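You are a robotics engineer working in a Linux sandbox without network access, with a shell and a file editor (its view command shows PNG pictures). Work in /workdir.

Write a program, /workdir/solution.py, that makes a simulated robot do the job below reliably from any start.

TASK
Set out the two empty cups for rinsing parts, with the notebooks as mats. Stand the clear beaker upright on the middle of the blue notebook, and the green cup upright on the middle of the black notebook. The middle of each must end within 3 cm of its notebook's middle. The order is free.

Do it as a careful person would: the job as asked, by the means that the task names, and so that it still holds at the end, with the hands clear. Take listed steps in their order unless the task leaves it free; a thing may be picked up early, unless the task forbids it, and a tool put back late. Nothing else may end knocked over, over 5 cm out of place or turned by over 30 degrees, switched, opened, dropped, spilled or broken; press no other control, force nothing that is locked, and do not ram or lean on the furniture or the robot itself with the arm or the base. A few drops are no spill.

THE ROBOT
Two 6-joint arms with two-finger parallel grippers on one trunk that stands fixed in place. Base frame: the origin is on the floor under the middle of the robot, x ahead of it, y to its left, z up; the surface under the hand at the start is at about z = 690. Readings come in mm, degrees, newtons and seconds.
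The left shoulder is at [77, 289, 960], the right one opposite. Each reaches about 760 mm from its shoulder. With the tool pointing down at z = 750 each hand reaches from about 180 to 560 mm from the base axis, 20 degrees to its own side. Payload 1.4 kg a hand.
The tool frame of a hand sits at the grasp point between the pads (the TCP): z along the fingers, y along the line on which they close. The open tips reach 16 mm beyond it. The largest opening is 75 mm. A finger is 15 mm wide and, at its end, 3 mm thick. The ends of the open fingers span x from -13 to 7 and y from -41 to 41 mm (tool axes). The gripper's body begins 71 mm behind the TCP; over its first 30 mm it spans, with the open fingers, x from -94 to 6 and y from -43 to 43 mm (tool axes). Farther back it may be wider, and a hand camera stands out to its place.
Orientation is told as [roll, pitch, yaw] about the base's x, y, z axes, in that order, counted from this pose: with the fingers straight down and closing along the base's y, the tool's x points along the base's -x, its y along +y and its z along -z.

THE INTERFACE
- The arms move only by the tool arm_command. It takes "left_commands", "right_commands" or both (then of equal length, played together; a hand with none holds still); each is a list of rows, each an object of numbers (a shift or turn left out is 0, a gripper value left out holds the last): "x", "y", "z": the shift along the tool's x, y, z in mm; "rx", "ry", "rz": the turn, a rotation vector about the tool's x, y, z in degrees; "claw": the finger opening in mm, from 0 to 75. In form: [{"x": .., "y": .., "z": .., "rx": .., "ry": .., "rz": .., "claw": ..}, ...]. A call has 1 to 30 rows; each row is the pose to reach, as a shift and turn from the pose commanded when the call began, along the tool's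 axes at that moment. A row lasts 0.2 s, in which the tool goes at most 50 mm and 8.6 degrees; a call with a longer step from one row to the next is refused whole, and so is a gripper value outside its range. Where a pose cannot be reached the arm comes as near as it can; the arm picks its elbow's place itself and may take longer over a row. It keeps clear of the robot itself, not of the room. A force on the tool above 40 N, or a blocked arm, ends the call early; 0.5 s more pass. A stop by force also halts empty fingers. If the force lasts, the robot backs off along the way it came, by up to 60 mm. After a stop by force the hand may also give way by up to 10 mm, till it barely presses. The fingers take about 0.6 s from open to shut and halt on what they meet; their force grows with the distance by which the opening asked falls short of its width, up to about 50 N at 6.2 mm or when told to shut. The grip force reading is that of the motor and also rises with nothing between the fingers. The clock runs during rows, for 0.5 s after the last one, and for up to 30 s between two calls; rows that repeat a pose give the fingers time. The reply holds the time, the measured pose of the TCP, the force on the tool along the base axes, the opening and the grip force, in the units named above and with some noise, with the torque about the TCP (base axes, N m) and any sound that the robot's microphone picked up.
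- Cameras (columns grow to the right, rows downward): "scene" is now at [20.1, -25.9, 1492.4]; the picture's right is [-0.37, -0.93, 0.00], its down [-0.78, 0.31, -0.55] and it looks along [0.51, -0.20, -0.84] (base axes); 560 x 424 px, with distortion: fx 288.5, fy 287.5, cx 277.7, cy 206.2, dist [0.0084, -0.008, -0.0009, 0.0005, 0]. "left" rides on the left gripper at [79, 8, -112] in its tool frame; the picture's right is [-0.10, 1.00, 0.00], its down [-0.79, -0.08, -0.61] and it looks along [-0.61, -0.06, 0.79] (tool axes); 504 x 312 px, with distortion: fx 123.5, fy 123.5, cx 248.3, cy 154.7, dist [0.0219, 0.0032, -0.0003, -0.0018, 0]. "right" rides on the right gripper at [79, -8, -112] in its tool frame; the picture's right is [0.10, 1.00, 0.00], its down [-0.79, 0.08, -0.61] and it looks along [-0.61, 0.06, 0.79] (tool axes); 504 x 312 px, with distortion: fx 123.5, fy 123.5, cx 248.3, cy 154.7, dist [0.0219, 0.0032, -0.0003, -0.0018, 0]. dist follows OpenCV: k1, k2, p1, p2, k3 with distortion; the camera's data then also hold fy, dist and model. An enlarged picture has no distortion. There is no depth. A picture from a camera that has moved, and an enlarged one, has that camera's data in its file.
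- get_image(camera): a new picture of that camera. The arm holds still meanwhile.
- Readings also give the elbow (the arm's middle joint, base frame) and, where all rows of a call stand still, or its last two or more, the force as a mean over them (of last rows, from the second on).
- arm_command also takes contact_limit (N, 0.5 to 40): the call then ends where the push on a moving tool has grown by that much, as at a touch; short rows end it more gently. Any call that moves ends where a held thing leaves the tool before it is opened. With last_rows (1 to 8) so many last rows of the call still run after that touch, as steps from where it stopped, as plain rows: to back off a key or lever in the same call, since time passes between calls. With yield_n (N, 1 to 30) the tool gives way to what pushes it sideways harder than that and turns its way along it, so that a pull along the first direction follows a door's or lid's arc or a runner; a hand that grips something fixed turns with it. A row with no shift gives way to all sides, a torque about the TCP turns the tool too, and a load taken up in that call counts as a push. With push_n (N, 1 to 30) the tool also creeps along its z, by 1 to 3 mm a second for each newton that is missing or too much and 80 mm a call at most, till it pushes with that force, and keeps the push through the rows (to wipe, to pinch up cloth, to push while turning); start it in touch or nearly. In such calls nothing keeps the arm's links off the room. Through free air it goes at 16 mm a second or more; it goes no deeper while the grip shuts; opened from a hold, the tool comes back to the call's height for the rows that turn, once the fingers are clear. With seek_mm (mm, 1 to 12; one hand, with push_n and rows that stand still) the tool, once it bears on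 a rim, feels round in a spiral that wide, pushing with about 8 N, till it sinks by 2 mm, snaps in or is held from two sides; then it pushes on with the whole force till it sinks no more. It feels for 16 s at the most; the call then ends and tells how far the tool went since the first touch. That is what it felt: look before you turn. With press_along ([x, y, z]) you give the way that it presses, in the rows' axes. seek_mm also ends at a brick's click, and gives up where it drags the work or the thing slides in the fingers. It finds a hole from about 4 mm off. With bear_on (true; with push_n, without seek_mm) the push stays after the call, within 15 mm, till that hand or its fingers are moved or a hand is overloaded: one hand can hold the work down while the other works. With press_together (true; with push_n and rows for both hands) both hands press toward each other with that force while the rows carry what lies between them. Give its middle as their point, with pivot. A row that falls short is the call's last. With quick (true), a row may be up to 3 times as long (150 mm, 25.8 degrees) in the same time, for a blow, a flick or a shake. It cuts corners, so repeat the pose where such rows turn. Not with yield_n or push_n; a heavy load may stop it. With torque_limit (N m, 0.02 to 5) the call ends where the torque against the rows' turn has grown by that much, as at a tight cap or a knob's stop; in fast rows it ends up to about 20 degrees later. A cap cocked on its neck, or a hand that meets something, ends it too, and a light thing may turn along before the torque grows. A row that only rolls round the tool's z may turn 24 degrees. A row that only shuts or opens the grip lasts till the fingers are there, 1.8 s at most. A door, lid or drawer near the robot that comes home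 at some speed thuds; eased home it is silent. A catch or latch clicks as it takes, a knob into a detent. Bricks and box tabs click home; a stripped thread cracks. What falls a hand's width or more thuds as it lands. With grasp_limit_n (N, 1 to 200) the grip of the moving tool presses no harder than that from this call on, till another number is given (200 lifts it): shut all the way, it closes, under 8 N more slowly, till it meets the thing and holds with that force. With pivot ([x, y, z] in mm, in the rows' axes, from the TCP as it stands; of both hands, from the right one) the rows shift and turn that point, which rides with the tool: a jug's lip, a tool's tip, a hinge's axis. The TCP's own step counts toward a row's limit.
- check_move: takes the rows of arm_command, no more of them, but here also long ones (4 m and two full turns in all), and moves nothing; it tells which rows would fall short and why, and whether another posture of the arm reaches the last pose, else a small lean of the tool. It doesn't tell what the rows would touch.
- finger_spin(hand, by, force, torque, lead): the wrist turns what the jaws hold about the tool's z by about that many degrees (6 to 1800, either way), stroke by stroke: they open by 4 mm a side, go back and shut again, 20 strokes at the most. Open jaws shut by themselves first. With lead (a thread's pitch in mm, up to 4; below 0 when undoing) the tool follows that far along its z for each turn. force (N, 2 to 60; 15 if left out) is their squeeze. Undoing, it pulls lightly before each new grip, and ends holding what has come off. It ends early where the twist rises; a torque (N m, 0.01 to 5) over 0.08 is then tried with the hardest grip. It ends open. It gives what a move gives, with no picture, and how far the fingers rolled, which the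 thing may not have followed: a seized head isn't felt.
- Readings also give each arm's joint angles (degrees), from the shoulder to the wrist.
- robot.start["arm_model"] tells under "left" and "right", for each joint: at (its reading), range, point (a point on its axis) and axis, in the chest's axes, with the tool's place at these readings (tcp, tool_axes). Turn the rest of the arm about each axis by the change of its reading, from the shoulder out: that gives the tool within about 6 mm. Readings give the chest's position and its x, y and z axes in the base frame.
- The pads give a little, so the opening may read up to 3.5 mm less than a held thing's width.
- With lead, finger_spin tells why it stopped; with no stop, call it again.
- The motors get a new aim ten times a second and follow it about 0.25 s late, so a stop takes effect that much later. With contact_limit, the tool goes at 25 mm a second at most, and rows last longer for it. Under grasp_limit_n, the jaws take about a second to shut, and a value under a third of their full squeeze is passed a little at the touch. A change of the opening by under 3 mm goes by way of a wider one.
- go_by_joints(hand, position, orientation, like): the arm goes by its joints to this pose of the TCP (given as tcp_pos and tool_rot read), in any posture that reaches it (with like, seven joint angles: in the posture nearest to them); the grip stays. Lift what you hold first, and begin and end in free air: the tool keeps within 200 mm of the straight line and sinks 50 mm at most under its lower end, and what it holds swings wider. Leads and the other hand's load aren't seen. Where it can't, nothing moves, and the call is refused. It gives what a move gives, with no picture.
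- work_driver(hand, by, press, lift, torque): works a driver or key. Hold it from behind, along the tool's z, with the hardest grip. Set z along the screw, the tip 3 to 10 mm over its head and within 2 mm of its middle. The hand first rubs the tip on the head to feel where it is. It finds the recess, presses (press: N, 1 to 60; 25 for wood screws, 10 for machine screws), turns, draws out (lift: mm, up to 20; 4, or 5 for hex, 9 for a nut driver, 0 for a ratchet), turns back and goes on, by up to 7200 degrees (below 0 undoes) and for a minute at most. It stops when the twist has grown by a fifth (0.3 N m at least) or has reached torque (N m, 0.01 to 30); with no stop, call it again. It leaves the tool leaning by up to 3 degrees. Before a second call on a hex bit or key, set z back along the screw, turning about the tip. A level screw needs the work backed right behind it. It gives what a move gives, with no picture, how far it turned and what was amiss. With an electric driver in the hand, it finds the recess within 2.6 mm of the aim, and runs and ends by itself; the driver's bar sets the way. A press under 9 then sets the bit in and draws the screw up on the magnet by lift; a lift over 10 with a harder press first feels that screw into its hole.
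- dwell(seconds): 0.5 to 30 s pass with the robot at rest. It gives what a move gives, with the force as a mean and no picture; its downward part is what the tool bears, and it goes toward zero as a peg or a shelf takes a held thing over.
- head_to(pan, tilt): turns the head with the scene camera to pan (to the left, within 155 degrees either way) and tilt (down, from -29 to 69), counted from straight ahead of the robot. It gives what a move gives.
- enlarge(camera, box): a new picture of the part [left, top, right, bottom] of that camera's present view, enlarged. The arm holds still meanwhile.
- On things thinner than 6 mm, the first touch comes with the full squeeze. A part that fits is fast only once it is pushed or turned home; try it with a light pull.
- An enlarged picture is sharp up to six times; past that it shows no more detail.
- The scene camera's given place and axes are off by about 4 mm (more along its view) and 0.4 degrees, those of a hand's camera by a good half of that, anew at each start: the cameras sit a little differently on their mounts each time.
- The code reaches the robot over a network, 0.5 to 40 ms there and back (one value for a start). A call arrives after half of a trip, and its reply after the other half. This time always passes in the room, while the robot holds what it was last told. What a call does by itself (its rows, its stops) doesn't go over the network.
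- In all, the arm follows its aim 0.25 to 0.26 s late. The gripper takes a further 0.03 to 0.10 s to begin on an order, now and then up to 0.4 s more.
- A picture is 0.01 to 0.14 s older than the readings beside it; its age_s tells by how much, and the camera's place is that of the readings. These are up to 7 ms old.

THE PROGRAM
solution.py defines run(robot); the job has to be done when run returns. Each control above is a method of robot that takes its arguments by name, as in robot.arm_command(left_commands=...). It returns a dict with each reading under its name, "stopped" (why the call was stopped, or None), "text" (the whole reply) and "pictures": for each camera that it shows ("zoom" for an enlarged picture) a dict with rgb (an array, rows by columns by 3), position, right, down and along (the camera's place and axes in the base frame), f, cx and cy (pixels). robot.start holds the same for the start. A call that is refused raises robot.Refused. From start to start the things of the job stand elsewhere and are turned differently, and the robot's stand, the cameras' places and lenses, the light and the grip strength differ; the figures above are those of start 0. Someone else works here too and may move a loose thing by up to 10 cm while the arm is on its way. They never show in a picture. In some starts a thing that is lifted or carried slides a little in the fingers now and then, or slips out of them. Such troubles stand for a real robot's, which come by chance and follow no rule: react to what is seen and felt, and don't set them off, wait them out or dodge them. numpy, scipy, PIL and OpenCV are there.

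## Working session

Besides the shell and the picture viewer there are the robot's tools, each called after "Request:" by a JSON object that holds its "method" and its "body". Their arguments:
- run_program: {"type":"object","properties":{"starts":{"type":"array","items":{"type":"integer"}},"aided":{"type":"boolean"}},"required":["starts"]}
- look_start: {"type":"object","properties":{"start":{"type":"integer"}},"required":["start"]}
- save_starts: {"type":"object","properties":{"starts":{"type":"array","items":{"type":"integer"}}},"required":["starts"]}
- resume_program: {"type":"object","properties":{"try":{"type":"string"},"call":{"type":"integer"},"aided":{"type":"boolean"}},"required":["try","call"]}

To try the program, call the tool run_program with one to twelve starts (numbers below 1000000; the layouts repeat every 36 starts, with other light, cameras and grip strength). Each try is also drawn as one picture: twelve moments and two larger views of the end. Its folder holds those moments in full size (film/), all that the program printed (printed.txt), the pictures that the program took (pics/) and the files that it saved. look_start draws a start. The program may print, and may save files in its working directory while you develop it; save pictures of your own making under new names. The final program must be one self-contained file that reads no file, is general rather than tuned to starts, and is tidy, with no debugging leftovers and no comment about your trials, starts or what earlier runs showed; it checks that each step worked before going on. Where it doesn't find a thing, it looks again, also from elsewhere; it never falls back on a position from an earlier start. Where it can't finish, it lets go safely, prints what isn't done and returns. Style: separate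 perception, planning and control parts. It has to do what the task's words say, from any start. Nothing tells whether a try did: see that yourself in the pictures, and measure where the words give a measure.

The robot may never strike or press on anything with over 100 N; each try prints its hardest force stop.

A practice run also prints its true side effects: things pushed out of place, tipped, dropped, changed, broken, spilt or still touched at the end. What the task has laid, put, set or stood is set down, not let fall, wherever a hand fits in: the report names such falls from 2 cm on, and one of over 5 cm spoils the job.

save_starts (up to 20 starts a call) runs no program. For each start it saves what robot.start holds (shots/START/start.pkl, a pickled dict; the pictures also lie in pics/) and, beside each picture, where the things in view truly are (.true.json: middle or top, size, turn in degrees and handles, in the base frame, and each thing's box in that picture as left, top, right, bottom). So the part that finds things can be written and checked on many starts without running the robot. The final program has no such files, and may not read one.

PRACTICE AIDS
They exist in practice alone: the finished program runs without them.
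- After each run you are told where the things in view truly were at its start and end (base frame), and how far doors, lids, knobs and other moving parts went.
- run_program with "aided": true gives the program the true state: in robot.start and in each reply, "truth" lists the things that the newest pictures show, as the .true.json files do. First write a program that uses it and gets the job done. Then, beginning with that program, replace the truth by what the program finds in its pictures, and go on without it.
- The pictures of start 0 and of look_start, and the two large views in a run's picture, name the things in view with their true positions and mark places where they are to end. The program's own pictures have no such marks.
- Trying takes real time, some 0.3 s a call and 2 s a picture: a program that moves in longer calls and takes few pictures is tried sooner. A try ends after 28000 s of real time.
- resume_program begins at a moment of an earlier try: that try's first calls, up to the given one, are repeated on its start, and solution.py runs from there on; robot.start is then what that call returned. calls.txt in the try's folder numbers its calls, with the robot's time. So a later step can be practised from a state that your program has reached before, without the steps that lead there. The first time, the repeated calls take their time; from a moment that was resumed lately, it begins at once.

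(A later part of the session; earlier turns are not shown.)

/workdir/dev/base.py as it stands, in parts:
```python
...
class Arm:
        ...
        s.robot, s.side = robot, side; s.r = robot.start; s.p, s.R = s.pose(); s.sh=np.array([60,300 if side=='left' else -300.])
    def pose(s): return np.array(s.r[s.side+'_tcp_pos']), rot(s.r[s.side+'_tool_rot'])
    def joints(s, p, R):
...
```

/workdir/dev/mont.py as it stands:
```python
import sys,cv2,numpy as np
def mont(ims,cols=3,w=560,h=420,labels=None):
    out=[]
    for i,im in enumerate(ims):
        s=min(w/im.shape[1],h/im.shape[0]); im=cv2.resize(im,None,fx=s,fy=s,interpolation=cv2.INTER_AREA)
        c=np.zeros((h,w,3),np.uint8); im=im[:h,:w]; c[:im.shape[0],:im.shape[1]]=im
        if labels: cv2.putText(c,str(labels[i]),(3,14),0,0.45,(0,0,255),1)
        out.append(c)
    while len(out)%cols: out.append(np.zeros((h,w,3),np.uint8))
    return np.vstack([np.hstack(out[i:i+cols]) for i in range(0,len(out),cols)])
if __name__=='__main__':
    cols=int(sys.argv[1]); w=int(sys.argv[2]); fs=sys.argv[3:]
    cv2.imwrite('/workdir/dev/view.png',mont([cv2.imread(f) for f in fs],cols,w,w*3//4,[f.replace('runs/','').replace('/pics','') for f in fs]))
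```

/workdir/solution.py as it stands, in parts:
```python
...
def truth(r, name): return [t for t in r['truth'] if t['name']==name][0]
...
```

Request:
{"method": "run_program", "body": {"starts": [30], "aided": true}}

```text
start 30: the program ran to its end; ended at 131 s after 113 calls; force stops 0; side effects: scrap cup tipped; scrap cup was dropped, not set down; picture: runs/004_start30/film.png
truly, at the start (base frame, mm): lab beaker middle [410.0, -176.0, 737.0], turned 138.0 degrees; log book middle [777.0, -338.0, 696.0], turned 173.0 degrees; scrap cup middle [419.0, 38.0, 728.0], turned -78.0 degrees; notebook middle [680.0, -20.0, 696.0], turned 178.0 degrees; rinse bottle cap middle [500.0, -526.0, 819.0], turned -90.0 degrees; rinse bottle middle [500.0, -526.0, 758.0], turned -90.0 degrees
truly, at the end (base frame, mm): lab beaker middle [397.0, -183.0, 737.0], turned 146.0 degrees; log book middle [777.0, -338.0, 696.0], turned 173.0 degrees; scrap cup middle [152.0, -131.0, 82.0], turned 5.0 degrees; notebook middle [680.0, -20.0, 696.0], turned 178.0 degrees; rinse bottle cap middle [500.0, -526.0, 819.0], turned -90.0 degrees; rinse bottle middle [500.0, -526.0, 758.0], turned -90.0 degrees; teaching panel stop button middle [556.0, 620.0, 772.0], slid to 0.0 (shut 0.0, open 5.0)
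truly, parts that move: teaching panel stop button slides from 0 (shut) to 5 (open) mm: 0 at the start, 0 to 0 on the way, 0 at the end
md [398.  37. 790.] [395.3, 40.3, 783.9] [-9.8, -43.8, -35.6] F [0.9, -0.3, -3.4] gap 4.3 51.6 [367.0, 7.0, 756.0] 2 [717.0, 796.0]
dwell cmd [398.  37. 790.] [395.4, 40.2, 784.0] [-9.8, -43.9, -35.6] F [0.1, 0.3, -3.9] gap 4.1 52.2 [367.0, 6.0, 757.0] 2 [717.0, 796.0]
STOP stopped in row 6 (left hand): the force on the tool changed by as much as was asked; the commanded pose now lies on the row's line, as far along as the tool got
set cmd [395.  40. 772.] [395.2, 40.2, 771.8] [-9.8, -43.6, -35.6] F [0.7, -0.4, -1.5] gap 4.1 51.7 [367.0, 6.0, 745.0] 2 [705.0, 784.0] stopped in row 6 (left hand): the force on the tool changed by as much as was asked; the commanded pose now lies on the row's line, as far along as the tool got
open cmd [395.  40. 772.] [395.9, 39.4, 772.5] [-9.7, -43.8, -35.7] F [1.1, 0.3, -0.1] gap 30.2 0.2 [367.0, 7.0, 728.0] 0 [690.0, 765.0]
up cmd [395.  40. 832.] [396.5, 39.9, 830.8] [-9.7, -44.1, -35.6] F [2.5, -1.8, -4.1] gap 30.2 0.1 [367.0, 7.0, 728.0] 0 [690.0, 765.0]
== scrap cup 60 -65.0 -43.66334102167089
hover cmd [387.  35. 801.] [391.7, 32.6, 810.1] [-14.1, -60.6, -31.1] F [1.0, -0.2, 3.1] gap 30.2 0.0 [367.0, 7.0, 728.0] 0 [690.0, 765.0]
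down cmd [387.  35. 751.] [389.1, 32.5, 756.6] [-14.1, -60.0, -31.1] F [-0.6, 2.4, 3.5] gap 30.2 0.0 [367.0, 7.0, 728.0] 0 [690.0, 765.0]
shut cmd [387.  35. 751.] [389.3, 32.7, 756.6] [-13.8, -60.0, -31.3] F [0.3, 0.9, 1.8] gap 3.2 51.8 [360.0, -2.0, 730.0] 3 [689.0, 771.0]
lift cmd [387.  35. 791.] [390.6, 33.2, 790.0] [-13.8, -59.8, -31.3] F [1.1, 0.1, -3.9] gap 3.2 52.2 [359.0, -2.0, 764.0] 3 [723.0, 804.0]
dwell cmd [387.  35. 791.] [390.6, 33.2, 790.1] [-13.8, -59.8, -31.3] F [1.5, -0.4, -2.2] gap 3.2 51.9 [359.0, -2.0, 764.0] 4 [723.0, 805.0]
STOP stopped in row 3 (left hand): the force on the tool changed by as much as was asked; the commanded pose now lies on the row's line, as far along as the tool got
set cmd [388.  33. 786.] [388.4, 33.3, 786.5] [-13.7, -59.3, -31.4] F [-0.9, 2.9, -0.3] gap 3.2 52.4 [358.0, -1.0, 760.0] 4 [719.0, 801.0] stopped in row 3 (left hand): the force on the tool changed by as much as was asked; the commanded pose now lies on the row's line, as far along as the tool got
open cmd [388.  33. 786.] [389.8, 32.5, 788.5] [-13.7, -59.9, -31.4] F [0.9, -0.1, 0.9] gap 30.2 0.1 [149.0, -131.0, 82.0] 85 [36.0, 128.0] heard: thud
up cmd [388.  33. 846.] [386.2, 34.6, 846.3] [-13.8, -59.8, -31.4] F [-1.3, 0.9, -3.7] gap 30.2 0.0 [152.0, -131.0, 82.0] 85 [40.0, 124.0]
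```

```bash
cd /workdir; sed -e 's/stopped in row.*//' runs/004_start30/printed.txt | grep -v -E "^(dwell|STOP|up)" | head -50; cd runs/004_start30/pics; python3 /workdir/dev/mont.py 4 420 *zoom.png
```

```text
== lab beaker 0 138.0 19.508508986808124
hover cmd [ 418. -210.  818.] [418.6, -207.9, 817.7] [0.3, -0.1, 19.6] F [0.7, 0.6, 0.7] gap 30.8 0.2 [410.0, -176.0, 737.0] 0 [690.0, 785.0]
down cmd [ 418. -210.  768.] [419.5, -207.4, 772.9] [0.2, -0.7, 19.6] F [0.5, 1.3, 3.1] gap 30.8 0.2 [410.0, -176.0, 738.0] 0 [690.0, 785.0]
shut cmd [ 418. -210.  768.] [419.9, -207.5, 773.3] [0.2, -0.8, 19.6] F [-0.6, 0.7, 1.9] gap 9.4 52.1 [417.0, -176.0, 738.0] 2 [689.0, 787.0]
lift cmd [ 418. -210.  808.] [413.8, -210.1, 800.4] [0.2, 0.9, 19.6] F [1.7, 1.2, -2.8] gap 3.1 52.2 [404.0, -181.0, 747.0] 2 [697.0, 796.0]
set cmd [ 420. -208.  793.] [420.4, -208.2, 792.8] [0.1, -0.8, 19.6] F [0.5, 0.5, 0.7] gap 3.1 51.6 [411.0, -179.0, 740.0] 4 [689.0, 790.0] 
open cmd [ 420. -208.  793.] [420.3, -207.9, 792.8] [0.1, -0.8, 19.6] F [-0.6, 0.5, -0.1] gap 30.1 0.1 [414.0, -179.0, 737.0] 0 [690.0, 785.0]
== lab beaker 30 140.0 18.87083391795303
hover cmd [ 426. -211.  826.] [423.9, -211.2, 820.7] [-0.4, -29.4, 19.1] F [-1.1, 0.5, -2.1] gap 30.1 0.1 [414.0, -179.0, 737.0] 0 [690.0, 785.0]
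down cmd [ 426. -211.  776.] [427.5, -211.4, 780.3] [-0.4, -30.5, 19.0] F [-0.5, 0.1, 2.5] gap 30.1 0.1 [414.0, -179.0, 737.0] 0 [690.0, 785.0]
shut cmd [ 426. -211.  776.] [427.4, -211.0, 780.3] [-0.5, -30.5, 19.0] F [0.4, -0.2, 2.4] gap 3.8 52.0 [416.0, -183.0, 738.0] 1 [690.0, 786.0]
lift cmd [ 426. -211.  816.] [419.2, -213.9, 806.4] [-0.2, -28.5, 18.8] F [-0.9, 0.6, -2.3] gap 3.8 51.7 [406.0, -185.0, 763.0] 2 [714.0, 813.0]
set cmd [ 428. -212.  781.] [427.8, -211.6, 780.6] [-0.5, -30.5, 18.9] F [0.7, 1.4, 0.6] gap 3.8 51.5 [416.0, -183.0, 738.0] 0 [690.0, 786.0] 
open cmd [ 428. -212.  781.] [426.8, -211.9, 780.3] [-0.4, -30.3, 18.9] F [-0.6, 0.1, 0.1] gap 29.9 0.1 [416.0, -183.0, 737.0] 0 [690.0, 785.0]
== lab beaker 45 139.0 18.19319591365391
hover cmd [ 428. -216.  829.] [425.0, -215.1, 824.5] [0.1, -44.1, 18.4] F [0.9, 1.7, -1.8] gap 29.9 0.1 [416.0, -183.0, 737.0] 0 [690.0, 785.0]
down cmd [ 428. -216.  779.] [426.4, -215.0, 781.5] [0.0, -44.9, 18.4] F [-2.2, 1.1, 3.2] gap 29.9 0.1 [416.0, -183.0, 737.0] 0 [690.0, 785.0]
shut cmd [ 428. -216.  779.] [425.5, -214.4, 780.9] [0.0, -44.8, 18.4] F [-1.2, 0.7, 3.5] gap 4.5 52.1 [415.0, -185.0, 738.0] 1 [689.0, 787.0]
lift cmd [ 428. -216.  819.] [420.0, -215.9, 809.5] [0.4, -42.8, 18.2] F [0.5, 0.3, -4.0] gap 4.5 51.8 [408.0, -187.0, 766.0] 2 [717.0, 815.0]
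set cmd [ 425. -216.  781.] [425.4, -215.7, 781.1] [0.1, -44.5, 18.3] F [-1.3, 0.9, -2.4] gap 4.5 51.9 [415.0, -186.0, 738.0] 1 [690.0, 786.0] 
open cmd [ 425. -216.  781.] [426.3, -215.6, 781.8] [0.4, -44.8, 18.1] F [-0.3, 1.3, 0.5] gap 30.4 0.1 [414.0, -186.0, 737.0] 0 [690.0, 785.0]
== lab beaker 60 142.0 17.850318302216834
hover cmd [ 424. -218.  825.] [424.6, -218.6, 828.6] [0.0, -60.0, 17.9] F [0.3, 0.8, 2.0] gap 30.4 0.1 [414.0, -186.0, 737.0] 0 [690.0, 785.0]
down cmd [ 424. -218.  775.] [424.5, -218.1, 780.0] [0.0, -60.4, 18.0] F [-3.1, -0.6, 6.3] gap 30.4 0.0 [415.0, -186.0, 737.0] 0 [690.0, 785.0]
shut cmd [ 424. -218.  775.] [426.0, -217.3, 780.5] [0.0, -60.8, 18.1] F [-2.4, -0.9, 4.8] gap 6.8 51.9 [414.0, -190.0, 739.0] 3 [689.0, 788.0]
lift cmd [ 424. -218.  815.] [419.6, -218.9, 810.4] [0.8, -58.7, 17.3] F [1.2, 1.1, -4.2] gap 6.3 52.1 [406.0, -192.0, 767.0] 1 [719.0, 815.0]
set cmd [ 416. -219.  804.] [416.5, -219.3, 804.4] [1.1, -57.6, 17.1] F [1.3, 0.0, -3.1] gap 6.3 52.0 [403.0, -193.0, 761.0] 1 [713.0, 809.0] 
open cmd [ 416. -219.  804.] [416.4, -219.3, 804.7] [1.0, -57.5, 17.1] F [0.0, 1.5, -3.6] gap 30.2 0.1 [397.0, -183.0, 737.0] 0 [690.0, 785.0]
== scrap cup 0 -78.0 -36.12215539874865
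hover cmd [439.  70. 795.] [439.7, 68.4, 799.7] [-6.8, -0.4, -36.3] F [-0.2, -1.3, 1.7] gap 29.9 0.0 [419.0, 38.0, 728.0] 0 [690.0, 765.0]
down cmd [439.  70. 745.] [441.6, 66.5, 752.1] [-6.8, -0.8, -36.3] F [-0.5, -0.4, 0.5] gap 29.9 0.0 [419.0, 38.0, 728.0] 0 [690.0, 765.0]
shut cmd [439.  70. 745.] [441.3, 67.1, 751.0] [-6.8, -0.6, -36.3] F [-3.3, 0.9, 2.2] gap 5.9 51.8 [424.0, 28.0, 729.0] 3 [689.0, 770.0]
lift cmd [439.  70. 785.] [435.0, 71.5, 774.8] [-7.0, 1.2, -36.3] F [0.2, 0.1, -2.2] gap 5.9 52.0 [417.0, 32.0, 752.0] 4 [711.0, 793.0]
set cmd [436.  71. 775.] [435.9, 71.0, 774.6] [-6.9, 1.0, -36.3] F [0.4, 0.8, 0.1] gap 5.9 52.3 [419.0, 32.0, 752.0] 4 [711.0, 793.0] 
open cmd [436.  71. 775.] [436.0, 71.1, 774.6] [-7.0, 0.9, -36.3] F [1.6, -0.2, 1.0] gap 29.9 0.0 [403.0, 28.0, 728.0] 0 [690.0, 765.0]
== scrap cup 30 -65.0 -38.41451922315068
hover cmd [426.  52. 807.] [422.6, 57.7, 800.3] [-8.0, -28.4, -34.4] F [1.0, 0.8, -2.5] gap 29.9 0.0 [403.0, 28.0, 728.0] 0 [690.0, 765.0]
down cmd [426.  52. 757.] [428.5, 53.2, 763.5] [-7.9, -29.9, -34.4] F [0.0, 0.2, 2.3] gap 29.9 0.0 [403.0, 28.0, 728.0] 0 [690.0, 765.0]
shut cmd [426.  52. 757.] [428.8, 53.0, 763.7] [-8.0, -30.0, -34.3] F [0.3, 0.0, 1.4] gap 4.0 52.4 [404.0, 15.0, 731.0] 5 [690.0, 772.0]
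lift cmd [426.  52. 797.] [421.3, 57.5, 786.6] [-8.1, -28.2, -34.3] F [-0.2, 0.5, -2.2] gap 4.0 52.1 [396.0, 20.0, 753.0] 6 [710.0, 796.0]
set cmd [422.  58. 787.] [421.8, 57.6, 786.9] [-8.1, -28.3, -34.3] F [0.3, 0.2, 0.0] gap 4.0 51.9 [396.0, 20.0, 753.0] 5 [711.0, 796.0] 
open cmd [422.  58. 787.] [421.7, 57.4, 786.8] [-8.1, -28.3, -34.3] F [-1.6, 0.6, -0.1] gap 29.9 0.0 [379.0, 10.0, 728.0] 0 [690.0, 765.0]
== scrap cup 45 -63.0 -42.27368900609374
hover cmd [398.  37. 800.] [401.1, 36.9, 804.7] [-9.7, -44.8, -35.6] F [0.5, 1.2, 2.1] gap 29.9 0.0 [379.0, 10.0, 728.0] 0 [690.0, 765.0]
down cmd [398.  37. 750.] [400.5, 36.8, 755.0] [-9.7, -44.8, -35.6] F [0.8, 0.0, 2.2] gap 29.9 0.0 [379.0, 10.0, 728.0] 0 [690.0, 765.0]
shut cmd [398.  37. 750.] [401.2, 36.5, 755.1] [-9.7, -45.1, -35.6] F [0.3, -0.3, 2.3] gap 4.3 51.9 [374.0, 2.0, 728.0] 1 [690.0, 767.0]
lift cmd [398.  37. 790.] [395.3, 40.3, 783.9] [-9.8, -43.8, -35.6] F [0.9, -0.3, -3.4] gap 4.3 51.6 [367.0, 7.0, 756.0] 2 [717.0, 796.0]
set cmd [395.  40. 772.] [395.2, 40.2, 771.8] [-9.8, -43.6, -35.6] F [0.7, -0.4, -1.5] gap 4.1 51.7 [367.0, 6.0, 745.0] 2 [705.0, 784.0] 
open cmd [395.  40. 772.] [395.9, 39.4, 772.5] [-9.7, -43.8, -35.7] F [1.1, 0.3, -0.1] gap 30.2 0.2 [367.0, 7.0, 728.0] 0 [690.0, 765.0]
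== scrap cup 60 -65.0 -43.66334102167089
```

View /workdir/dev/view.png

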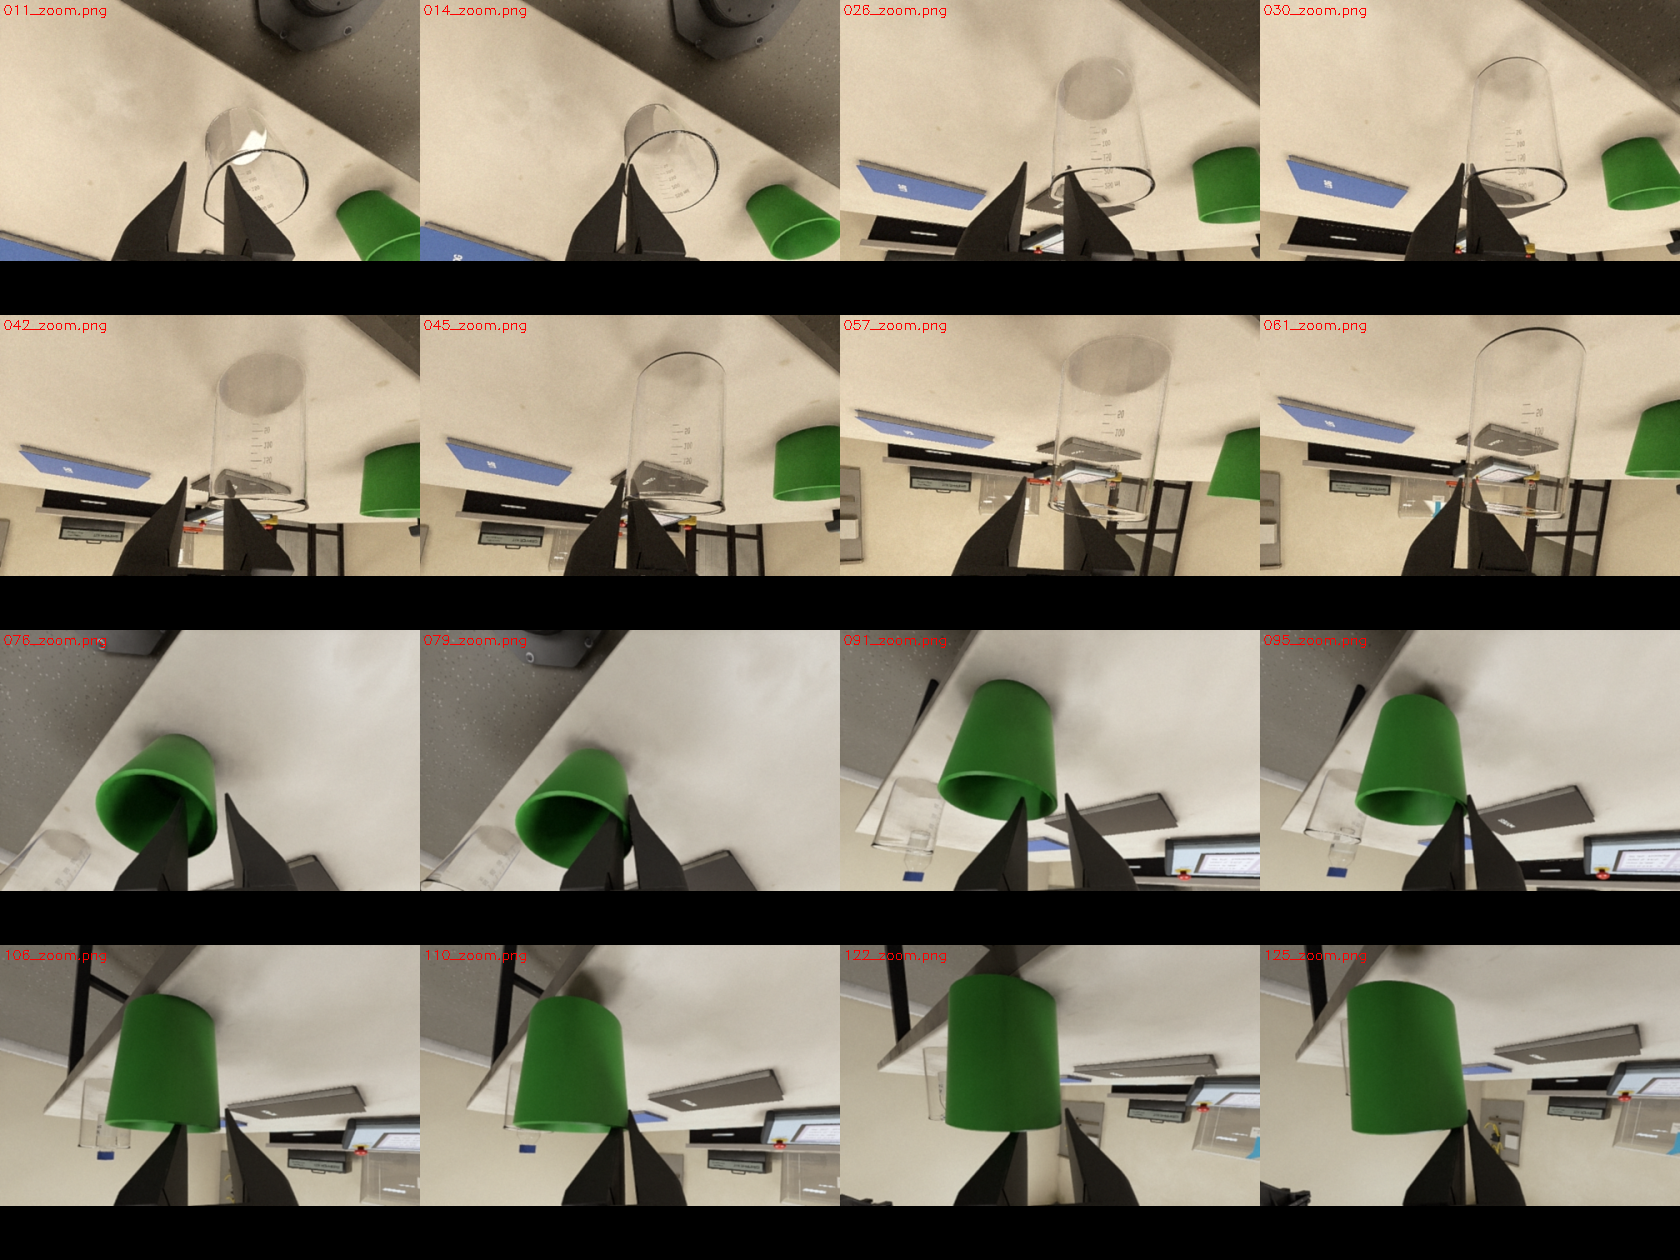

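```bash
cd /workdir; df -h . | tail -1; mkdir -p dev/src; cat > dev/src/a_head.py <<'E'
"""Stand the clear beaker on the blue notebook and the green cup on the black one.

Both cups are about as wide as the jaws open, so they are pinched by the wall, one finger
inside and one outside. The head camera maps the table, a hand camera guides the pinch, and
the cup is carried low, lowered until the notebook bears it, and checked from the head again.

Lengths are in mm and angles in degrees, in the base frame unless said otherwise.
"""
from dataclasses import dataclass, field, replace
from itertools import permutations, product

import cv2
import numpy as np
from scipy.spatial.transform import Rotation

# ======================================================================================
# The things of the job
# ======================================================================================

TABLE_Z = 690.0
NOTEBOOK_SIZE = (210.0, 152.0)
NOTEBOOK_TOP = TABLE_Z + 13.0
BOTTLE_RADIUS, BOTTLE_CAP_RADIUS, BOTTLE_TOP = 35.0, 23.5, TABLE_Z + 142.0
UP = np.array([0.0, 0.0, 1.0])
FINGERS_DOWN = np.diag([-1.0, 1.0, -1.0])


@dataclass(frozen=True)
class CupKind:
    name: str
    mat: str
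    rim_radius: float
    foot_radius: float
    height: float

    @property
    def flare(self):
        """Angle by which the wall leans outward."""
        return np.degrees(np.arctan2(self.rim_radius - self.foot_radius, self.height))


BEAKER = CupKind("clear beaker", "blue", 35.0, 35.0, 95.0)
GREEN_CUP = CupKind("green cup", "black", 39.0, 31.0, 75.0)
CUP_KINDS = (BEAKER, GREEN_CUP)


@dataclass
class Cup:
    kind: CupKind
    middle: np.ndarray
    axis: np.ndarray = field(default_factory=UP.copy)
    spout: np.ndarray = None

    @property
    def rim(self):
        return self.middle + self.axis * self.kind.height / 2

    @property
    def foot(self):
        return self.middle - self.axis * self.kind.height / 2


@dataclass
class Notebook:
    middle: np.ndarray
    yaw: float

    def distance(self, xy):
        """How far points lie outside the cover; negative inside it."""
        local = (np.asarray(xy) - self.middle) @ turn("z", self.yaw)[:2, :2]
        beyond = np.abs(local) - np.array(NOTEBOOK_SIZE) / 2
        return norm(np.maximum(beyond, 0)) + np.minimum(beyond.max(axis=-1), 0)


@dataclass
class Table:
    """What is known about the things on the table."""
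    cups: dict = field(default_factory=dict)
    notebooks: dict = field(default_factory=dict)
    bottle: np.ndarray = None


def norm(vectors):
    return np.linalg.norm(vectors, axis=-1)


def unit(vectors):
    return vectors / np.maximum(norm(vectors), 1e-9)[..., None]


def dot(a, b):
    return np.sum(a * b, axis=-1)


def turn(axis, degrees):
    """Rotation matrices about a base axis, one for each angle given."""
    degrees = np.asarray(degrees, float)
    matrices = Rotation.from_euler(axis, degrees.reshape(-1, 1), degrees=True).as_matrix()
    return matrices.reshape(degrees.shape + (3, 3))


def at_height(xy, z):
    xy = np.asarray(xy, float)[..., :2]
    return np.concatenate([xy, np.broadcast_to(z, xy.shape[:-1])[..., None]], axis=-1)


def bearing(vectors):
    return np.degrees(np.arctan2(vectors[..., 1], vectors[..., 0]))


def wrap(degrees):
    return (degrees + 180.0) % 360.0 - 180.0


def tool_pose(readings, side):
    """Measured place and axes of a hand's TCP."""
    axes = Rotation.from_euler("xyz", readings[side + "_tool_rot"], degrees=True).as_matrix()
    return np.array(readings[side + "_tcp_pos"], float), axes @ FINGERS_DOWN


# Balls (x, y, z, radius in the tool frame) that cover fingers, body, wrist and camera.
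HAND_BALLS = np.array([
    [-3, 26, 5, 12], [-3, -26, 5, 12], [-10, 30, -25, 18], [-10, -30, -25, 18],
    [-20, 34, -55, 26], [-20, -34, -55, 26], [-20, 28, -86, 30], [-20, -28, -86, 30],
    [-68, 28, -86, 30], [-68, -28, -86, 30], [-44, 0, -130, 38], [-44, 0, -175, 50],
    [-44, 0, -240, 55], [20, 0, -115, 16], [50, 0, -115, 16], [85, 0, -120, 30]], float)


def hand_balls(position, axes):
    """Middles of the hand's balls for one or many tool poses."""
    return position[..., None, :] + HAND_BALLS[:, :3] @ np.swapaxes(axes, -1, -2)


E
cat > dev/src/c_plan.py <<'E'
# ======================================================================================
# Planning
# ======================================================================================

HOVER = 65.0            # height over the pinch from which the hand camera aims
CARRY_CLEARANCE = 24.0  # between a carried cup and what lies under it
PINCH_TILTS = (0, 15, 25, 35, 42, 48, 54, 60, 66, 72)


class Reach:
    """Closed-form reach of one arm: a turret, three parallel joints and a two-joint wrist."""

    def __init__(self, start, side):
        model = start["arm_model"][side]
        chest, chest_axes = np.array(start["chest position"]), np.array(start["chest axes"])
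        joints = chest + np.array(model["point"]) @ chest_axes
        position, axes = tool_pose(start, side)
        self.hub = joints[0, :2]
        self.shoulder = np.array([norm(joints[1, :2] - self.hub), joints[1, 2]])
        self.upper_arm = norm(joints[3] - joints[1])
        self.forearm = norm(joints[4] - joints[3])
        wrist = joints[6] + axes[:, 2] * dot(joints[5] - joints[6], axes[:, 2])
        self.wrist_in_tool = (wrist - position) @ axes
        self.wrist_link = norm(joints[4] - wrist)
        now = self._solve(position, axes)[1]
        limits = np.array(model["range"])[4:] - np.array(model["at"])[4:, None]
        self.wrist_middle = np.array([now[0] + limits[0].mean(), 0.0, 0.0])
        self.wrist_span = (limits[:, 1] - limits[:, 0]) / 2

    def _solve(self, position, axes):
        """Distance from shoulder to forearm's end, and the wrist's bend, swing and roll."""
        wrist = position + axes @ self.wrist_in_tool
        outward = unit(at_height(wrist[..., :2] - self.hub, 0.0))
        across = np.cross(UP, outward)
        sideways = dot(axes[..., 2], across)
        link = unit(axes[..., 2] - sideways[..., None] * across)
        end = wrist - self.wrist_link * link
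        out = dot(end - at_height(self.hub, 0.0), outward) - self.shoulder[0]
        rise = end[..., 2] - self.shoulder[1]
        span = np.hypot(out, rise)
        cosine = (span ** 2 + self.forearm ** 2 - self.upper_arm ** 2) / (2 * span * self.forearm)
        forearm_pitch = np.arctan2(rise, out) - np.arccos(np.clip(cosine, -1, 1))
        bend = forearm_pitch - np.arctan2(link[..., 2], dot(link, outward))
        unrolled = np.cross(across, link)
        roll = np.arctan2(dot(axes[..., 1], unrolled), dot(axes[..., 0], unrolled))
        swing = np.arcsin(np.clip(sideways, -1, 1))
        angles = wrap(np.degrees(np.stack([bend, swing, roll], axis=-1)))
        return np.where(out > 40.0, span, 0.0), angles

    def spare(self, position, axes):
        """How much farther the arm could stretch at these poses; negative if out of reach."""
        span, angles = self._solve(position, axes)
        in_range = np.all(np.abs(angles - self.wrist_middle) < self.wrist_span - 4.0, axis=-1)
        return np.where(in_range & (span > 150.0), self.upper_arm + self.forearm - 4.0 - span, -1e3)

    def heading(self, xy):
        return bearing(np.asarray(xy)[..., :2] - self.hub)


@dataclass(frozen=True)
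class Pinch:
    """A grip on a cup's wall, told in a cup frame: origin at the cup's middle, z toward its
    mouth, x the way that the fingers slant. The wall is pinched on the side `flank` of y."""
    kind: CupKind
    tilt: float
    flank: int

    def tool(self, middle, frame):
        """Tool poses for one or many poses of the cup frame."""
        slant = np.radians(self.tilt)
        depth = np.interp(abs(self.tilt), [0, 25, 45, 60, 72], [20, 17, 12, 7, 2])
        behind = depth * np.tan(slant) + 7.0 / np.cos(slant)
        ahead = 16.0 * np.sin(slant) + 9.0 * np.cos(slant)
        radius = self.kind.rim_radius - 3.0 - depth * np.tan(np.radians(self.kind.flare))
        place = np.array([(behind - ahead) / 2, self.flank * radius, self.kind.height / 2 - depth])
        axes = turn("x", -self.flank * self.kind.flare) @ turn("y", -self.tilt) @ FINGERS_DOWN
        return middle + frame @ place, frame @ axes


@dataclass
class Transfer:
    """One way to move a cup. A skew is the cup frame's heading less the arm's own."""
    cost: float
    side: str
    pinch: Pinch
    pick_skew: float
    place_skew: float


def obstacles(table, moved_kind):
    """Upright cylinders (x, y, radius, top) that the hand and its load have to avoid."""
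    found = [[*cup.middle[:2], cup.kind.rim_radius + 3.0, cup.rim[2]]
             for kind, cup in table.cups.items() if kind != moved_kind]
    if table.bottle is not None:
        found.append([*table.bottle, BOTTLE_RADIUS, BOTTLE_TOP])
    return found


def pose_cost(reach, pinch, middle, frame, cylinders):
    """Penalty for holding a cup at these poses: infinite out of reach or in collision."""
    position, axes = pinch.tool(middle, frame)
    balls, radii = hand_balls(position, axes), HAND_BALLS[:, 3]
    room = np.min(balls[..., 2] - radii, axis=-1) - TABLE_Z + 15.0
    for x, y, radius, top in cylinders:
        aside = np.maximum(norm(balls[..., :2] - [x, y]) - radius, 0)
        hand = np.min(np.hypot(aside, np.maximum(balls[..., 2] - top, 0)) - radii, axis=-1)
        load = norm(middle[..., :2] - [x, y]) - radius - pinch.kind.rim_radius
        room = np.minimum(room, np.minimum(hand, load + 10.0))
    cost = (np.maximum(50.0 - room, 0) / 5.0) ** 2
    return np.where((room > 0) & (reach.spare(position, axes) > 0), cost, np.inf)


def carry_height(table, kind, xy):
    """Height of a carried cup's middle: just clear of the table, and of notebooks near it."""
    gap = np.min([book.distance(xy) for book in table.notebooks.values()], axis=0)
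    ground = np.interp(gap - kind.foot_radius, [20.0, 50.0], [NOTEBOOK_TOP, TABLE_Z])
    return ground + CARRY_CLEARANCE + kind.height / 2


def plan_route(reach, pinch, table, start, start_skew, goal, goal_skew):
    """The best of a fan of arcs from start to goal: its cost, cup middles and cup frames."""
    share = np.linspace(0, 1, 25)[:, None]
    sideways = unit(np.array([start[1] - goal[1], goal[0] - start[0]]))
    bulges = np.array(list(product((0, -70, 70, -150, 150, -280, 280), repeat=2)), float)
    bow = 3 * share * (1 - share) * (bulges[:, :1, None] * (1 - share) + bulges[:, 1:, None] * share)
    xy = start[:2] + share * (goal[:2] - start[:2]) + bow * sideways
    xy[..., 0] = np.maximum(xy[..., 0], min(start[0], goal[0]))
    middles = at_height(xy, carry_height(table, pinch.kind, xy))
    frames = turn("z", reach.heading(xy) + start_skew + share[:, 0] * (goal_skew - start_skew))
    costs = pose_cost(reach, pinch, middles, frames, obstacles(table, pinch.kind))[:, 1:]
    total = (costs.max(axis=1) + costs.mean(axis=1) + 0.01 * np.abs(bulges).sum(axis=1)
             + 0.03 * norm(np.diff(xy, axis=1)).sum(axis=1))
    best = np.argmin(total)
    return total[best], middles[best], frames[best]


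def place_costs(reach, pinch, table, goal, skews):
    """Penalty for setting a cup down at `goal` with each of the skews."""
    frames = turn("z", reach.heading(goal) + skews)
    middle = at_height(goal, NOTEBOOK_TOP + pinch.kind.height / 2)
    spare = reach.spare(*pinch.tool(middle + CARRY_CLEARANCE * UP, frames))
    costs = pose_cost(reach, pinch, middle, frames, obstacles(table, pinch.kind))
    costs = costs + (skews / 25.0) ** 2 + (np.maximum(60.0 - spare, 0) / 12.0) ** 2
    return np.where(spare > 0, costs, np.inf)


def pick_costs(reach, pinch, table, skews):
    """Penalty for pinching a standing cup with each of the skews."""
    cup = table.cups[pinch.kind]
    frames = turn("z", reach.heading(cup.middle) + skews)
    cylinders = obstacles(table, pinch.kind)
    costs = (skews / 25.0) ** 2 + ((pinch.tilt - 25.0) / 10.0) ** 2
    for rise in (0.0, HOVER, 2 * HOVER):
        costs = costs + pose_cost(reach, pinch, cup.middle + rise * UP, frames, cylinders)
    if cup.spout is not None:
        apart = np.degrees(np.arccos(np.clip(pinch.flank * frames[..., 1] @ cup.spout, -1, 1)))
        costs = costs + np.maximum(65.0 - apart, 0) / 2
    return costs


def plan_transfer(reaches, table, kind, goal):
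    """The cheapest Transfer of a cup to `goal`, or None."""
    skews = np.arange(-90.0, 91.0, 10.0)
    options = []
    for side, tilt, flank in product(reaches, PINCH_TILTS, (1, -1)):
        pinch = Pinch(kind, tilt, flank)
        picks = pick_costs(reaches[side], pinch, table, skews)
        places = place_costs(reaches[side], pinch, table, goal, skews)
        options.append(Transfer(picks.min() + places.min(), side, pinch,
                                skews[picks.argmin()], skews[places.argmin()]))
    best, lowest = None, np.inf
    for option in sorted(options, key=lambda option: option.cost):
        if option.cost >= lowest:
            break
        option.cost += plan_route(reaches[option.side], option.pinch, table, table.cups[kind].middle,
                                  option.pick_skew, goal, option.place_skew)[0]
        if option.cost < lowest:
            best, lowest = option, option.cost
    return best


E
cat > dev/tplan.py <<'E'
import pickle,json,glob,time,numpy as np
exec(open('dev/src/a_head.py').read()+open('dev/src/c_plan.py').read())
def truth_table(T):
    t=Table()
    for k,n in ((BEAKER,'lab beaker'),(GREEN_CUP,'scrap cup')):
        t.cups[k]=Cup(k,np.array(T[n]['centre']))
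    t.cups[BEAKER].spout=turn('z',T['lab beaker']['yaw']+180)[:,0]
    for k,n in (('blue','log book'),('black','notebook')):
        t.notebooks[k]=Notebook(np.array(T[n]['centre'][:2]),T[n]['yaw']+90)
    t.bottle=np.array(T['rinse bottle cap']['centre'][:2]); return t
for s in range(36):
    d=pickle.load(open(f'shots/{s}/start.pkl','rb'))
    T={}
    for f in glob.glob(f'shots/{s}/pics/*.true.json'):
        for t in json.load(open(f))['things']: T[t['name']]=t
    R={k:Reach(d,k) for k in ('left','right')}
    if s==0: print(vars(R['left']),vars(R['right']))
    t=truth_table(T); out=''
    t0=time.time()
    for k in CUP_KINDS:
        p=plan_transfer(R,t,k,t.notebooks[k.mat].middle)
        out+=' | '+('None' if p is None else f'{p.cost:5.1f} {p.side:5} tilt {p.pinch.tilt} fl {p.pinch.flank:2} {p.pick_skew:4.0f} {p.place_skew:4.0f}')
    print(s,out,round(time.time()-t0,2))
E
python3 dev/tplan.py
```

```text
/dev/vda        252G  1.5G   80G   2% /
{'hub': array([ 59.86 , 299.988]), 'shoulder': array([ 19.9424175, 960.2      ]), 'upper_arm': np.float64(264.0630612167518), 'forearm': np.float64(252.21219744687212), 'wrist_in_tool': array([-4.40677228e+01,  6.47230073e-03, -1.66470748e+02]), 'wrist_link': np.float64(73.95336606015375), 'wrist_middle': array([13.76805226,  0.        ,  0.        ]), 'wrist_span': array([ 88.,  88., 118.])} {'hub': array([  59.74 , -300.012]), 'shoulder': array([ 20.03521939, 960.2       ]), 'upper_arm': np.float64(264.00999993823257), 'forearm': np.float64(252.1739331169025), 'wrist_in_tool': array([-4.38833551e+01,  7.20883418e-02, -1.66484573e+02]), 'wrist_link': np.float64(74.04518484282453), 'wrist_middle': array([13.71889466,  0.        ,  0.        ]), 'wrist_span': array([ 88.,  88., 118.])}
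0  |   8.4 right tilt 35 fl  1    0   10 |  12.6 left  tilt 42 fl  1    0   20 0.19
1  |  21.8 right tilt 54 fl -1    0  -10 |   8.0 left  tilt 35 fl  1    0   20 0.16
2  |   9.2 right tilt 35 fl  1   20   10 |   6.0 left  tilt 25 fl  1    0   10 0.27
3  |   9.3 right tilt 35 fl  1   30   10 |  12.0 left  tilt 42 fl  1    0   10 0.22
4  |  13.1 right tilt 42 fl -1    0    0 |  19.0 right tilt 54 fl  1  -10   20 0.23
5  |  14.6 right tilt 42 fl  1    0   10 |  11.4 left  tilt 25 fl  1    0   10 0.24
6  |   7.7 right tilt 35 fl  1    0   10 |  11.0 left  tilt 35 fl  1    0   20 0.22
7  |  15.4 right tilt 48 fl -1    0  -10 |   7.8 left  tilt 25 fl -1    0  -10 0.23
8  |   5.0 right tilt 25 fl -1    0    0 |   7.0 left  tilt 35 fl  1    0   20 0.22
9  |   8.1 right tilt 25 fl  1   20    0 |   8.0 left  tilt 35 fl  1    0    0 0.24
10  |  12.7 right tilt 42 fl -1    0  -10 |   8.6 left  tilt 35 fl -1    0  -10 0.26
11  |   9.0 right tilt 35 fl  1    0    0 |   6.0 left  tilt 25 fl  1    0    0 0.23
12  |  11.2 right tilt 25 fl -1  -10    0 |   8.3 right tilt 35 fl -1   20  -10 0.24
13  |  20.8 right tilt 60 fl -1    0  -10 |  20.7 left  tilt 54 fl  1    0   20 0.14
14  |  17.5 right tilt 54 fl  1    0   10 |  14.4 left  tilt 48 fl  1    0   20 0.15
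15  |  10.3 right tilt 35 fl  1    0   10 |   9.6 left  tilt 35 fl -1    0  -20 0.15
16  |  15.7 right tilt 48 fl -1    0  -10 |   5.4 left  tilt 25 fl  1    0    0 0.15
17  |   7.1 right tilt 25 fl -1    0  -10 |   9.3 left  tilt 25 fl -1    0  -10 0.17
18  |  15.5 right tilt 48 fl -1    0  -10 |   8.2 left  tilt 35 fl  1    0   10 0.15
19  |   9.0 right tilt 25 fl  1    0    0 |   9.8 left  tilt 35 fl  1    0   20 0.16
20  |   8.2 right tilt 42 fl  1    0    0 |  12.9 left  tilt 42 fl  1    0   20 0.2
21  |   8.1 right tilt 35 fl -1  -10    0 |   7.0 left  tilt 35 fl  1    0    0 0.18
22  |   7.2 right tilt 25 fl -1    0    0 |  15.3 left  tilt 48 fl  1    0   20 0.21
23  |  25.1 left  tilt 60 fl -1    0  -10 |  23.6 left  tilt 54 fl  1    0   20 0.18
24  |   8.4 right tilt 35 fl -1    0  -20 |  13.4 left  tilt 48 fl -1    0  -10 0.2
25  |   7.3 right tilt 25 fl -1    0  -10 |   8.2 left  tilt 25 fl  1    0   20 0.2
26  |  13.5 right tilt 42 fl  1    0   10 |  30.1 left  tilt 54 fl -1   10  -20 0.19
27  |  23.1 right tilt 54 fl  1    0   10 |   8.0 left  tilt 35 fl  1    0   10 0.19
28  |  13.1 right tilt 42 fl  1    0    0 |   8.9 left  tilt 25 fl  1    0    0 0.23
29  |  11.0 left  tilt 42 fl  1    0   10 |   7.3 left  tilt 25 fl  1    0    0 0.2
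30  |  43.9 right tilt 66 fl  1    0   10 |  25.2 right tilt 54 fl  1    0   20 0.18
31  |  17.0 right tilt 54 fl -1    0  -10 |   9.8 left  tilt 42 fl  1    0   10 0.2
32  |   8.4 right tilt 35 fl -1    0  -20 |   8.7 left  tilt 35 fl -1    0    0 0.2
33  |  19.8 right tilt 54 fl  1    0   10 |  14.0 left  tilt 48 fl  1    0   10 0.19
34  |  12.7 left  tilt 42 fl  1    0   10 |  13.4 left  tilt 48 fl  1    0   10 0.2
35  |   7.2 right tilt 35 fl  1    0    0 |  36.9 right tilt 60 fl  1    0   20 0.18
```

```bash
cd /workdir; cat > dev/src/d_arm.py <<'E'
# ======================================================================================
# Control
# ======================================================================================

TRAVEL_Z = 960.0
OPEN_GAP = 50.0


class Setback(Exception):
    """A step did not work; the job goes on from a fresh look at the table."""


class Arm:
    """Moves one hand through poses given in the base frame."""

    def __init__(self, robot, side):
        self.robot, self.side = robot, side
        self.reach = Reach(robot.start, side)
        self.readings = robot.start
        self.aim, self.aim_axes = self.pose()
        self.parked = False

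    def pose(self):
        return tool_pose(self.readings, self.side)

    @property
    def gap(self):
        return self.readings[self.side + "_finger_gap"]

    @property
    def upward_force(self):
        return self.readings[self.side + "_wrist_force"][2]

    def _send(self, poses, claw=None, **options):
        rows = []
        for position, axes in poses:
            shift = (position - self.aim) @ self.aim_axes
            twist = Rotation.from_matrix(self.aim_axes.T @ axes).as_rotvec(degrees=True)
            rows.append(dict(zip(("x", "y", "z", "rx", "ry", "rz"), map(float, [*shift, *twist]))))
        if claw is not None:
            for row, gap in zip(rows, np.broadcast_to(claw, len(rows))):
                row["claw"] = float(gap)
        self.parked = False
        self.readings = self.robot.arm_command(**{self.side + "_commands": rows}, **options)
        if self.readings["stopped"]:
            self.aim, self.aim_axes = self.pose()
            raise Setback(self.readings["stopped"])
        self.aim, self.aim_axes = poses[-1]

    def follow(self, waypoints, stride=20.0, claw=None):
        """Pass through the poses at about `stride` mm a row, easing in and out."""
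        places = np.array([self.aim] + [position for position, _ in waypoints])
        turns = Rotation.from_matrix([self.aim_axes] + [axes for _, axes in waypoints])
        angles = np.degrees((turns[:-1].inv() * turns[1:]).magnitude())
        rows = np.maximum(norm(np.diff(places, axis=0)) / stride, angles / 5.0) + 1e-6
        marks = np.concatenate([[0.0], np.cumsum(rows)])
        share = np.linspace(0, 1, int(np.ceil(marks[-1])) + 1)[1:]
        along = marks[-1] * np.minimum(share ** 2 * (3 - 2 * share), 1.0)
        path = np.stack([np.interp(along, marks, column) for column in places.T], axis=-1)
        poses = list(zip(path, Slerp(marks, turns)(along).as_matrix()))
        for first in range(0, len(poses), 30):
            self._send(poses[first:first + 30], claw)

    def shift(self, offset, stride=10.0):
        self.follow([(self.aim + offset, self.aim_axes)], stride)

    def set_jaws(self, gap, rows=3):
        """Open or shut the jaws over a few rows, with the hand at rest."""
        gaps = np.clip(np.linspace(self.gap, gap, rows + 1)[1:], 0, 75)
        self._send([(self.aim, self.aim_axes)] * rows, gaps)

    def travel(self, position, axes, claw=None):
        """Rise, swing round the shoulder above everything on the table, and sink to the pose."""
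        hub = self.reach.hub
        first, last = self.reach.heading(self.aim), self.reach.heading(position)
        leans = Slerp([0, 1], Rotation.from_matrix([turn("z", -first) @ self.aim_axes,
                                                    turn("z", -last) @ axes]))
        waypoints = []
        for share in np.linspace(0, 1, 9):
            swing = turn("z", first + share * (last - first))
            radius = (1 - share) * norm(self.aim[:2] - hub) + share * norm(position[:2] - hub)
            place, lean = at_height(hub + radius * swing[:2, 0], TRAVEL_Z), swing @ leans(share).as_matrix()
            nearer = place - np.arange(0.0, 120.0, 5.0)[:, None] * (swing[:, 0] + 0.5 * UP)
            waypoints.append((nearer[np.argmax(self.reach.spare(nearer, lean) > 5.0)], lean))
        self.follow(waypoints + [(position, axes)], 30.0, claw)

    def park(self):
        """Swing out to the side, where the arm hides nothing from the head."""
        if not self.parked:
            swing = turn("z", 45.0 if self.side == "left" else -45.0)
            self.travel(at_height(self.reach.hub + 290.0 * swing[:2, 0], TRAVEL_Z + 20.0),
                        swing @ turn("y", -15.0) @ FINGERS_DOWN)
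            self.parked = True


E
sed -i 's/import Rotation$/import Rotation, Slerp/' dev/src/a_head.py
cat > dev/src/z_log.py <<'E'


# ---- development only: record every reply
import pickle as _pickle, sys as _sys
class _Rec:
    def __init__(s, robot):
        s._r = robot; s.start = robot.start; s.Refused = robot.Refused; s.log = []; s.truth = {}
        s._note('start', {}, robot.start)
    def _note(s, name, kw, r):
        for t in r.get('truth', []) or []: s.truth[t['name']] = t
        st = []; f = _sys._getframe(2)
        while f and len(st) < 8: st.append(f.f_code.co_name); f = f.f_back
        e = {k: v for k, v in r.items() if k != 'pictures'}
        e['pictures'] = {c: {k: (cv2.imencode('.png', v)[1] if k == 'rgb' else v) for k, v in p.items()} for c, p in r.get('pictures', {}).items()}
        s.log.append(dict(call=name, kw=kw, reply=e, stack=st, truth=dict(s.truth)))
        extra = [l for l in r['text'].split('\n') if not l.startswith(('t:', 'left_', 'right_', 'chest', 'head pan', 'right joints', 'left joints'))]
        if extra and name not in ('get_image', 'enlarge', 'start'): print('   [call', len(s.log) - 1, name, *extra, ']')
    def __getattr__(s, name):
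        def call(**kw):
            r = getattr(s._r, name)(**kw); s._note(name, kw, r); return r
        return call
_run = run
def run(robot):
    rec = _Rec(robot)
    try: _run(rec)
    finally: _pickle.dump(rec.log, open('log.pkl', 'wb'))
E
cat > dev/src/e_aided.py <<'E'
NAMES={BEAKER:'lab beaker',GREEN_CUP:'scrap cup'}
def truth_table(T):
    t=Table()
    for k,n in NAMES.items(): t.cups[k]=Cup(k,np.array(T[n]['centre']))
    t.cups[BEAKER].spout=turn('z',T['lab beaker']['yaw']+180)[:,0]
    for k,n in (('blue','log book'),('black','notebook')):
        t.notebooks[k]=Notebook(np.array(T[n]['centre'][:2]),T[n]['yaw']+90)
    if 'rinse bottle cap' in T: t.bottle=np.array(T['rinse bottle cap']['centre'][:2])
    return t
def zoom(robot,cam,pts,tiles=1):
    p=robot.get_image(camera=cam)['pictures'][cam]
    d=(np.array(pts)-p['position'])@np.array([p['right'],p['down'],p['along']]).T
    uv=d[:,:2]/np.maximum(d[:,2:],20)*p['f']+[p['cx'],p['cy']]
    size=p['rgb'].shape[1::-1]
    lo=np.clip(uv.min(0),0,size); hi=np.clip(uv.max(0),0,size)
    xs=np.linspace(lo[0],hi[0],tiles+1)
    for a,b in zip(xs,xs[1:]): robot.enlarge(camera=cam,box=[int(a),int(lo[1]),int(b),int(hi[1])])
def around(c,r,h=None): return c+np.r_[np.eye(3),-np.eye(3)]*[r,r,r if h is None else h]
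def survey(robot):
    zoom(robot,'scene',[[240,-620,700],[240,620,700],[950,0,700]],2)
    t=truth_table(robot.truth)
    for k in CUP_KINDS: zoom(robot,'scene',around(t.cups[k].middle,100))
    return t
def run(robot):
    robot.head_to(pan=0,tilt=57)
    arms={s:Arm(robot,s) for s in ('left','right')}
    for a in arms.values(): a.park()
    for kind in CUP_KINDS:
        table=survey(robot)
        plan=plan_transfer({s:a.reach for s,a in arms.items()},table,kind,table.notebooks[kind.mat].middle)
        print(plan.side,plan.pinch.tilt,plan.pinch.flank,kind.name); arm=arms[plan.side]; pinch=plan.pinch
        def log(tag):
            t=robot.truth[NAMES[kind]]
            print(tag,len(robot.log)-1,'aim',arm.aim.round(0),'lag',(arm.pose()[0]-arm.aim).round(1),'F',arm.readings[arm.side+'_wrist_force'],'gap',arm.gap,t['centre'],t['tilt'],t['foot_top_z'][0])
        try:
            for k in range(4):
                cup=truth_table(robot.truth).cups[kind]
                frame=turn('z',arm.reach.heading(cup.middle)+plan.pick_skew)
                p,R=pinch.tool(cup.middle,frame)
                if k==0: arm.travel(p+HOVER*UP,R,OPEN_GAP)
                else: arm.follow([(at_height(arm.aim,p[2]+HOVER),arm.aim_axes),(p+HOVER*UP,R)])
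                log('hover'); zoom(robot,'scene',around(cup.middle,200)); zoom(robot,arm.side,around(cup.middle,95))
                if norm(truth_table(robot.truth).cups[kind].middle-cup.middle)>4: print('MOVED hover'); continue
                arm.shift(p-arm.pose()[0]); log('down'); zoom(robot,arm.side,around(cup.middle,80))
                if norm(truth_table(robot.truth).cups[kind].middle-cup.middle)>6: print('MOVED down'); continue
                break
            arm.set_jaws(0,4); log('shut')
            off=arm.pose()[0]-p
            arm.shift((CARRY_CLEARANCE+14)*UP); log('lift'); zoom(robot,arm.side,around(cup.middle+20*UP,80))
            here,skew=cup.middle,plan.pick_skew
            for leg in range(8):
                zoom(robot,'scene',around(at_height(table.notebooks[kind.mat].middle,703),280,0))
                table=truth_table(robot.truth); goal=table.notebooks[kind.mat].middle
                if arm.gap<1: raise Setback('lost')
                if norm(goal-here[:2])<5: break
                cost,mid,fr=plan_route(arm.reach,pinch,table,here,skew,goal,plan.place_skew)
                if not np.isfinite(cost): print('NO ROUTE'); break
                n=int(np.sum(np.r_[0,np.cumsum(norm(np.diff(mid,axis=0)))]<150))
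                P,A=pinch.tool(mid[1:n],fr[1:n])
                arm.follow(list(zip(P+[0,0,off[2]+6],A)),12); here=mid[n-1]; skew=bearing(fr[n-1][:,0])-arm.reach.heading(here); log('leg %d'%(here[2]-kind.height/2))
            zoom(robot,arm.side,around(here,80))
            touched=0
            for i in range(22):
                arm._send([(arm.aim-4*UP,arm.aim_axes)]*3); log('  low %.1f'%(arm.pose()[0][2]-p[2]-off[2]-13))
                touched+=robot.truth[NAMES[kind]]['foot_top_z'][0]<=703
                if touched>=4: break
            zoom(robot,arm.side,around(here-24*UP,80))
            arm.shift(8*UP); log('ease')
            arm.set_jaws(OPEN_GAP,4); log('open'); zoom(robot,arm.side,around(here-24*UP,80))
        except Setback as e:
            print('SETBACK',e); log('setback'); robot.get_image(camera=arm.side); arm.set_jaws(OPEN_GAP); log('open')
        arm.shift(30*UP-40*arm.aim_axes[:,2]); log('up')
        arm.park()
    survey(robot)
E
cat dev/src/{a_head,c_plan,d_arm,e_aided,z_log}.py > solution.py
```

```text
(no output)
```

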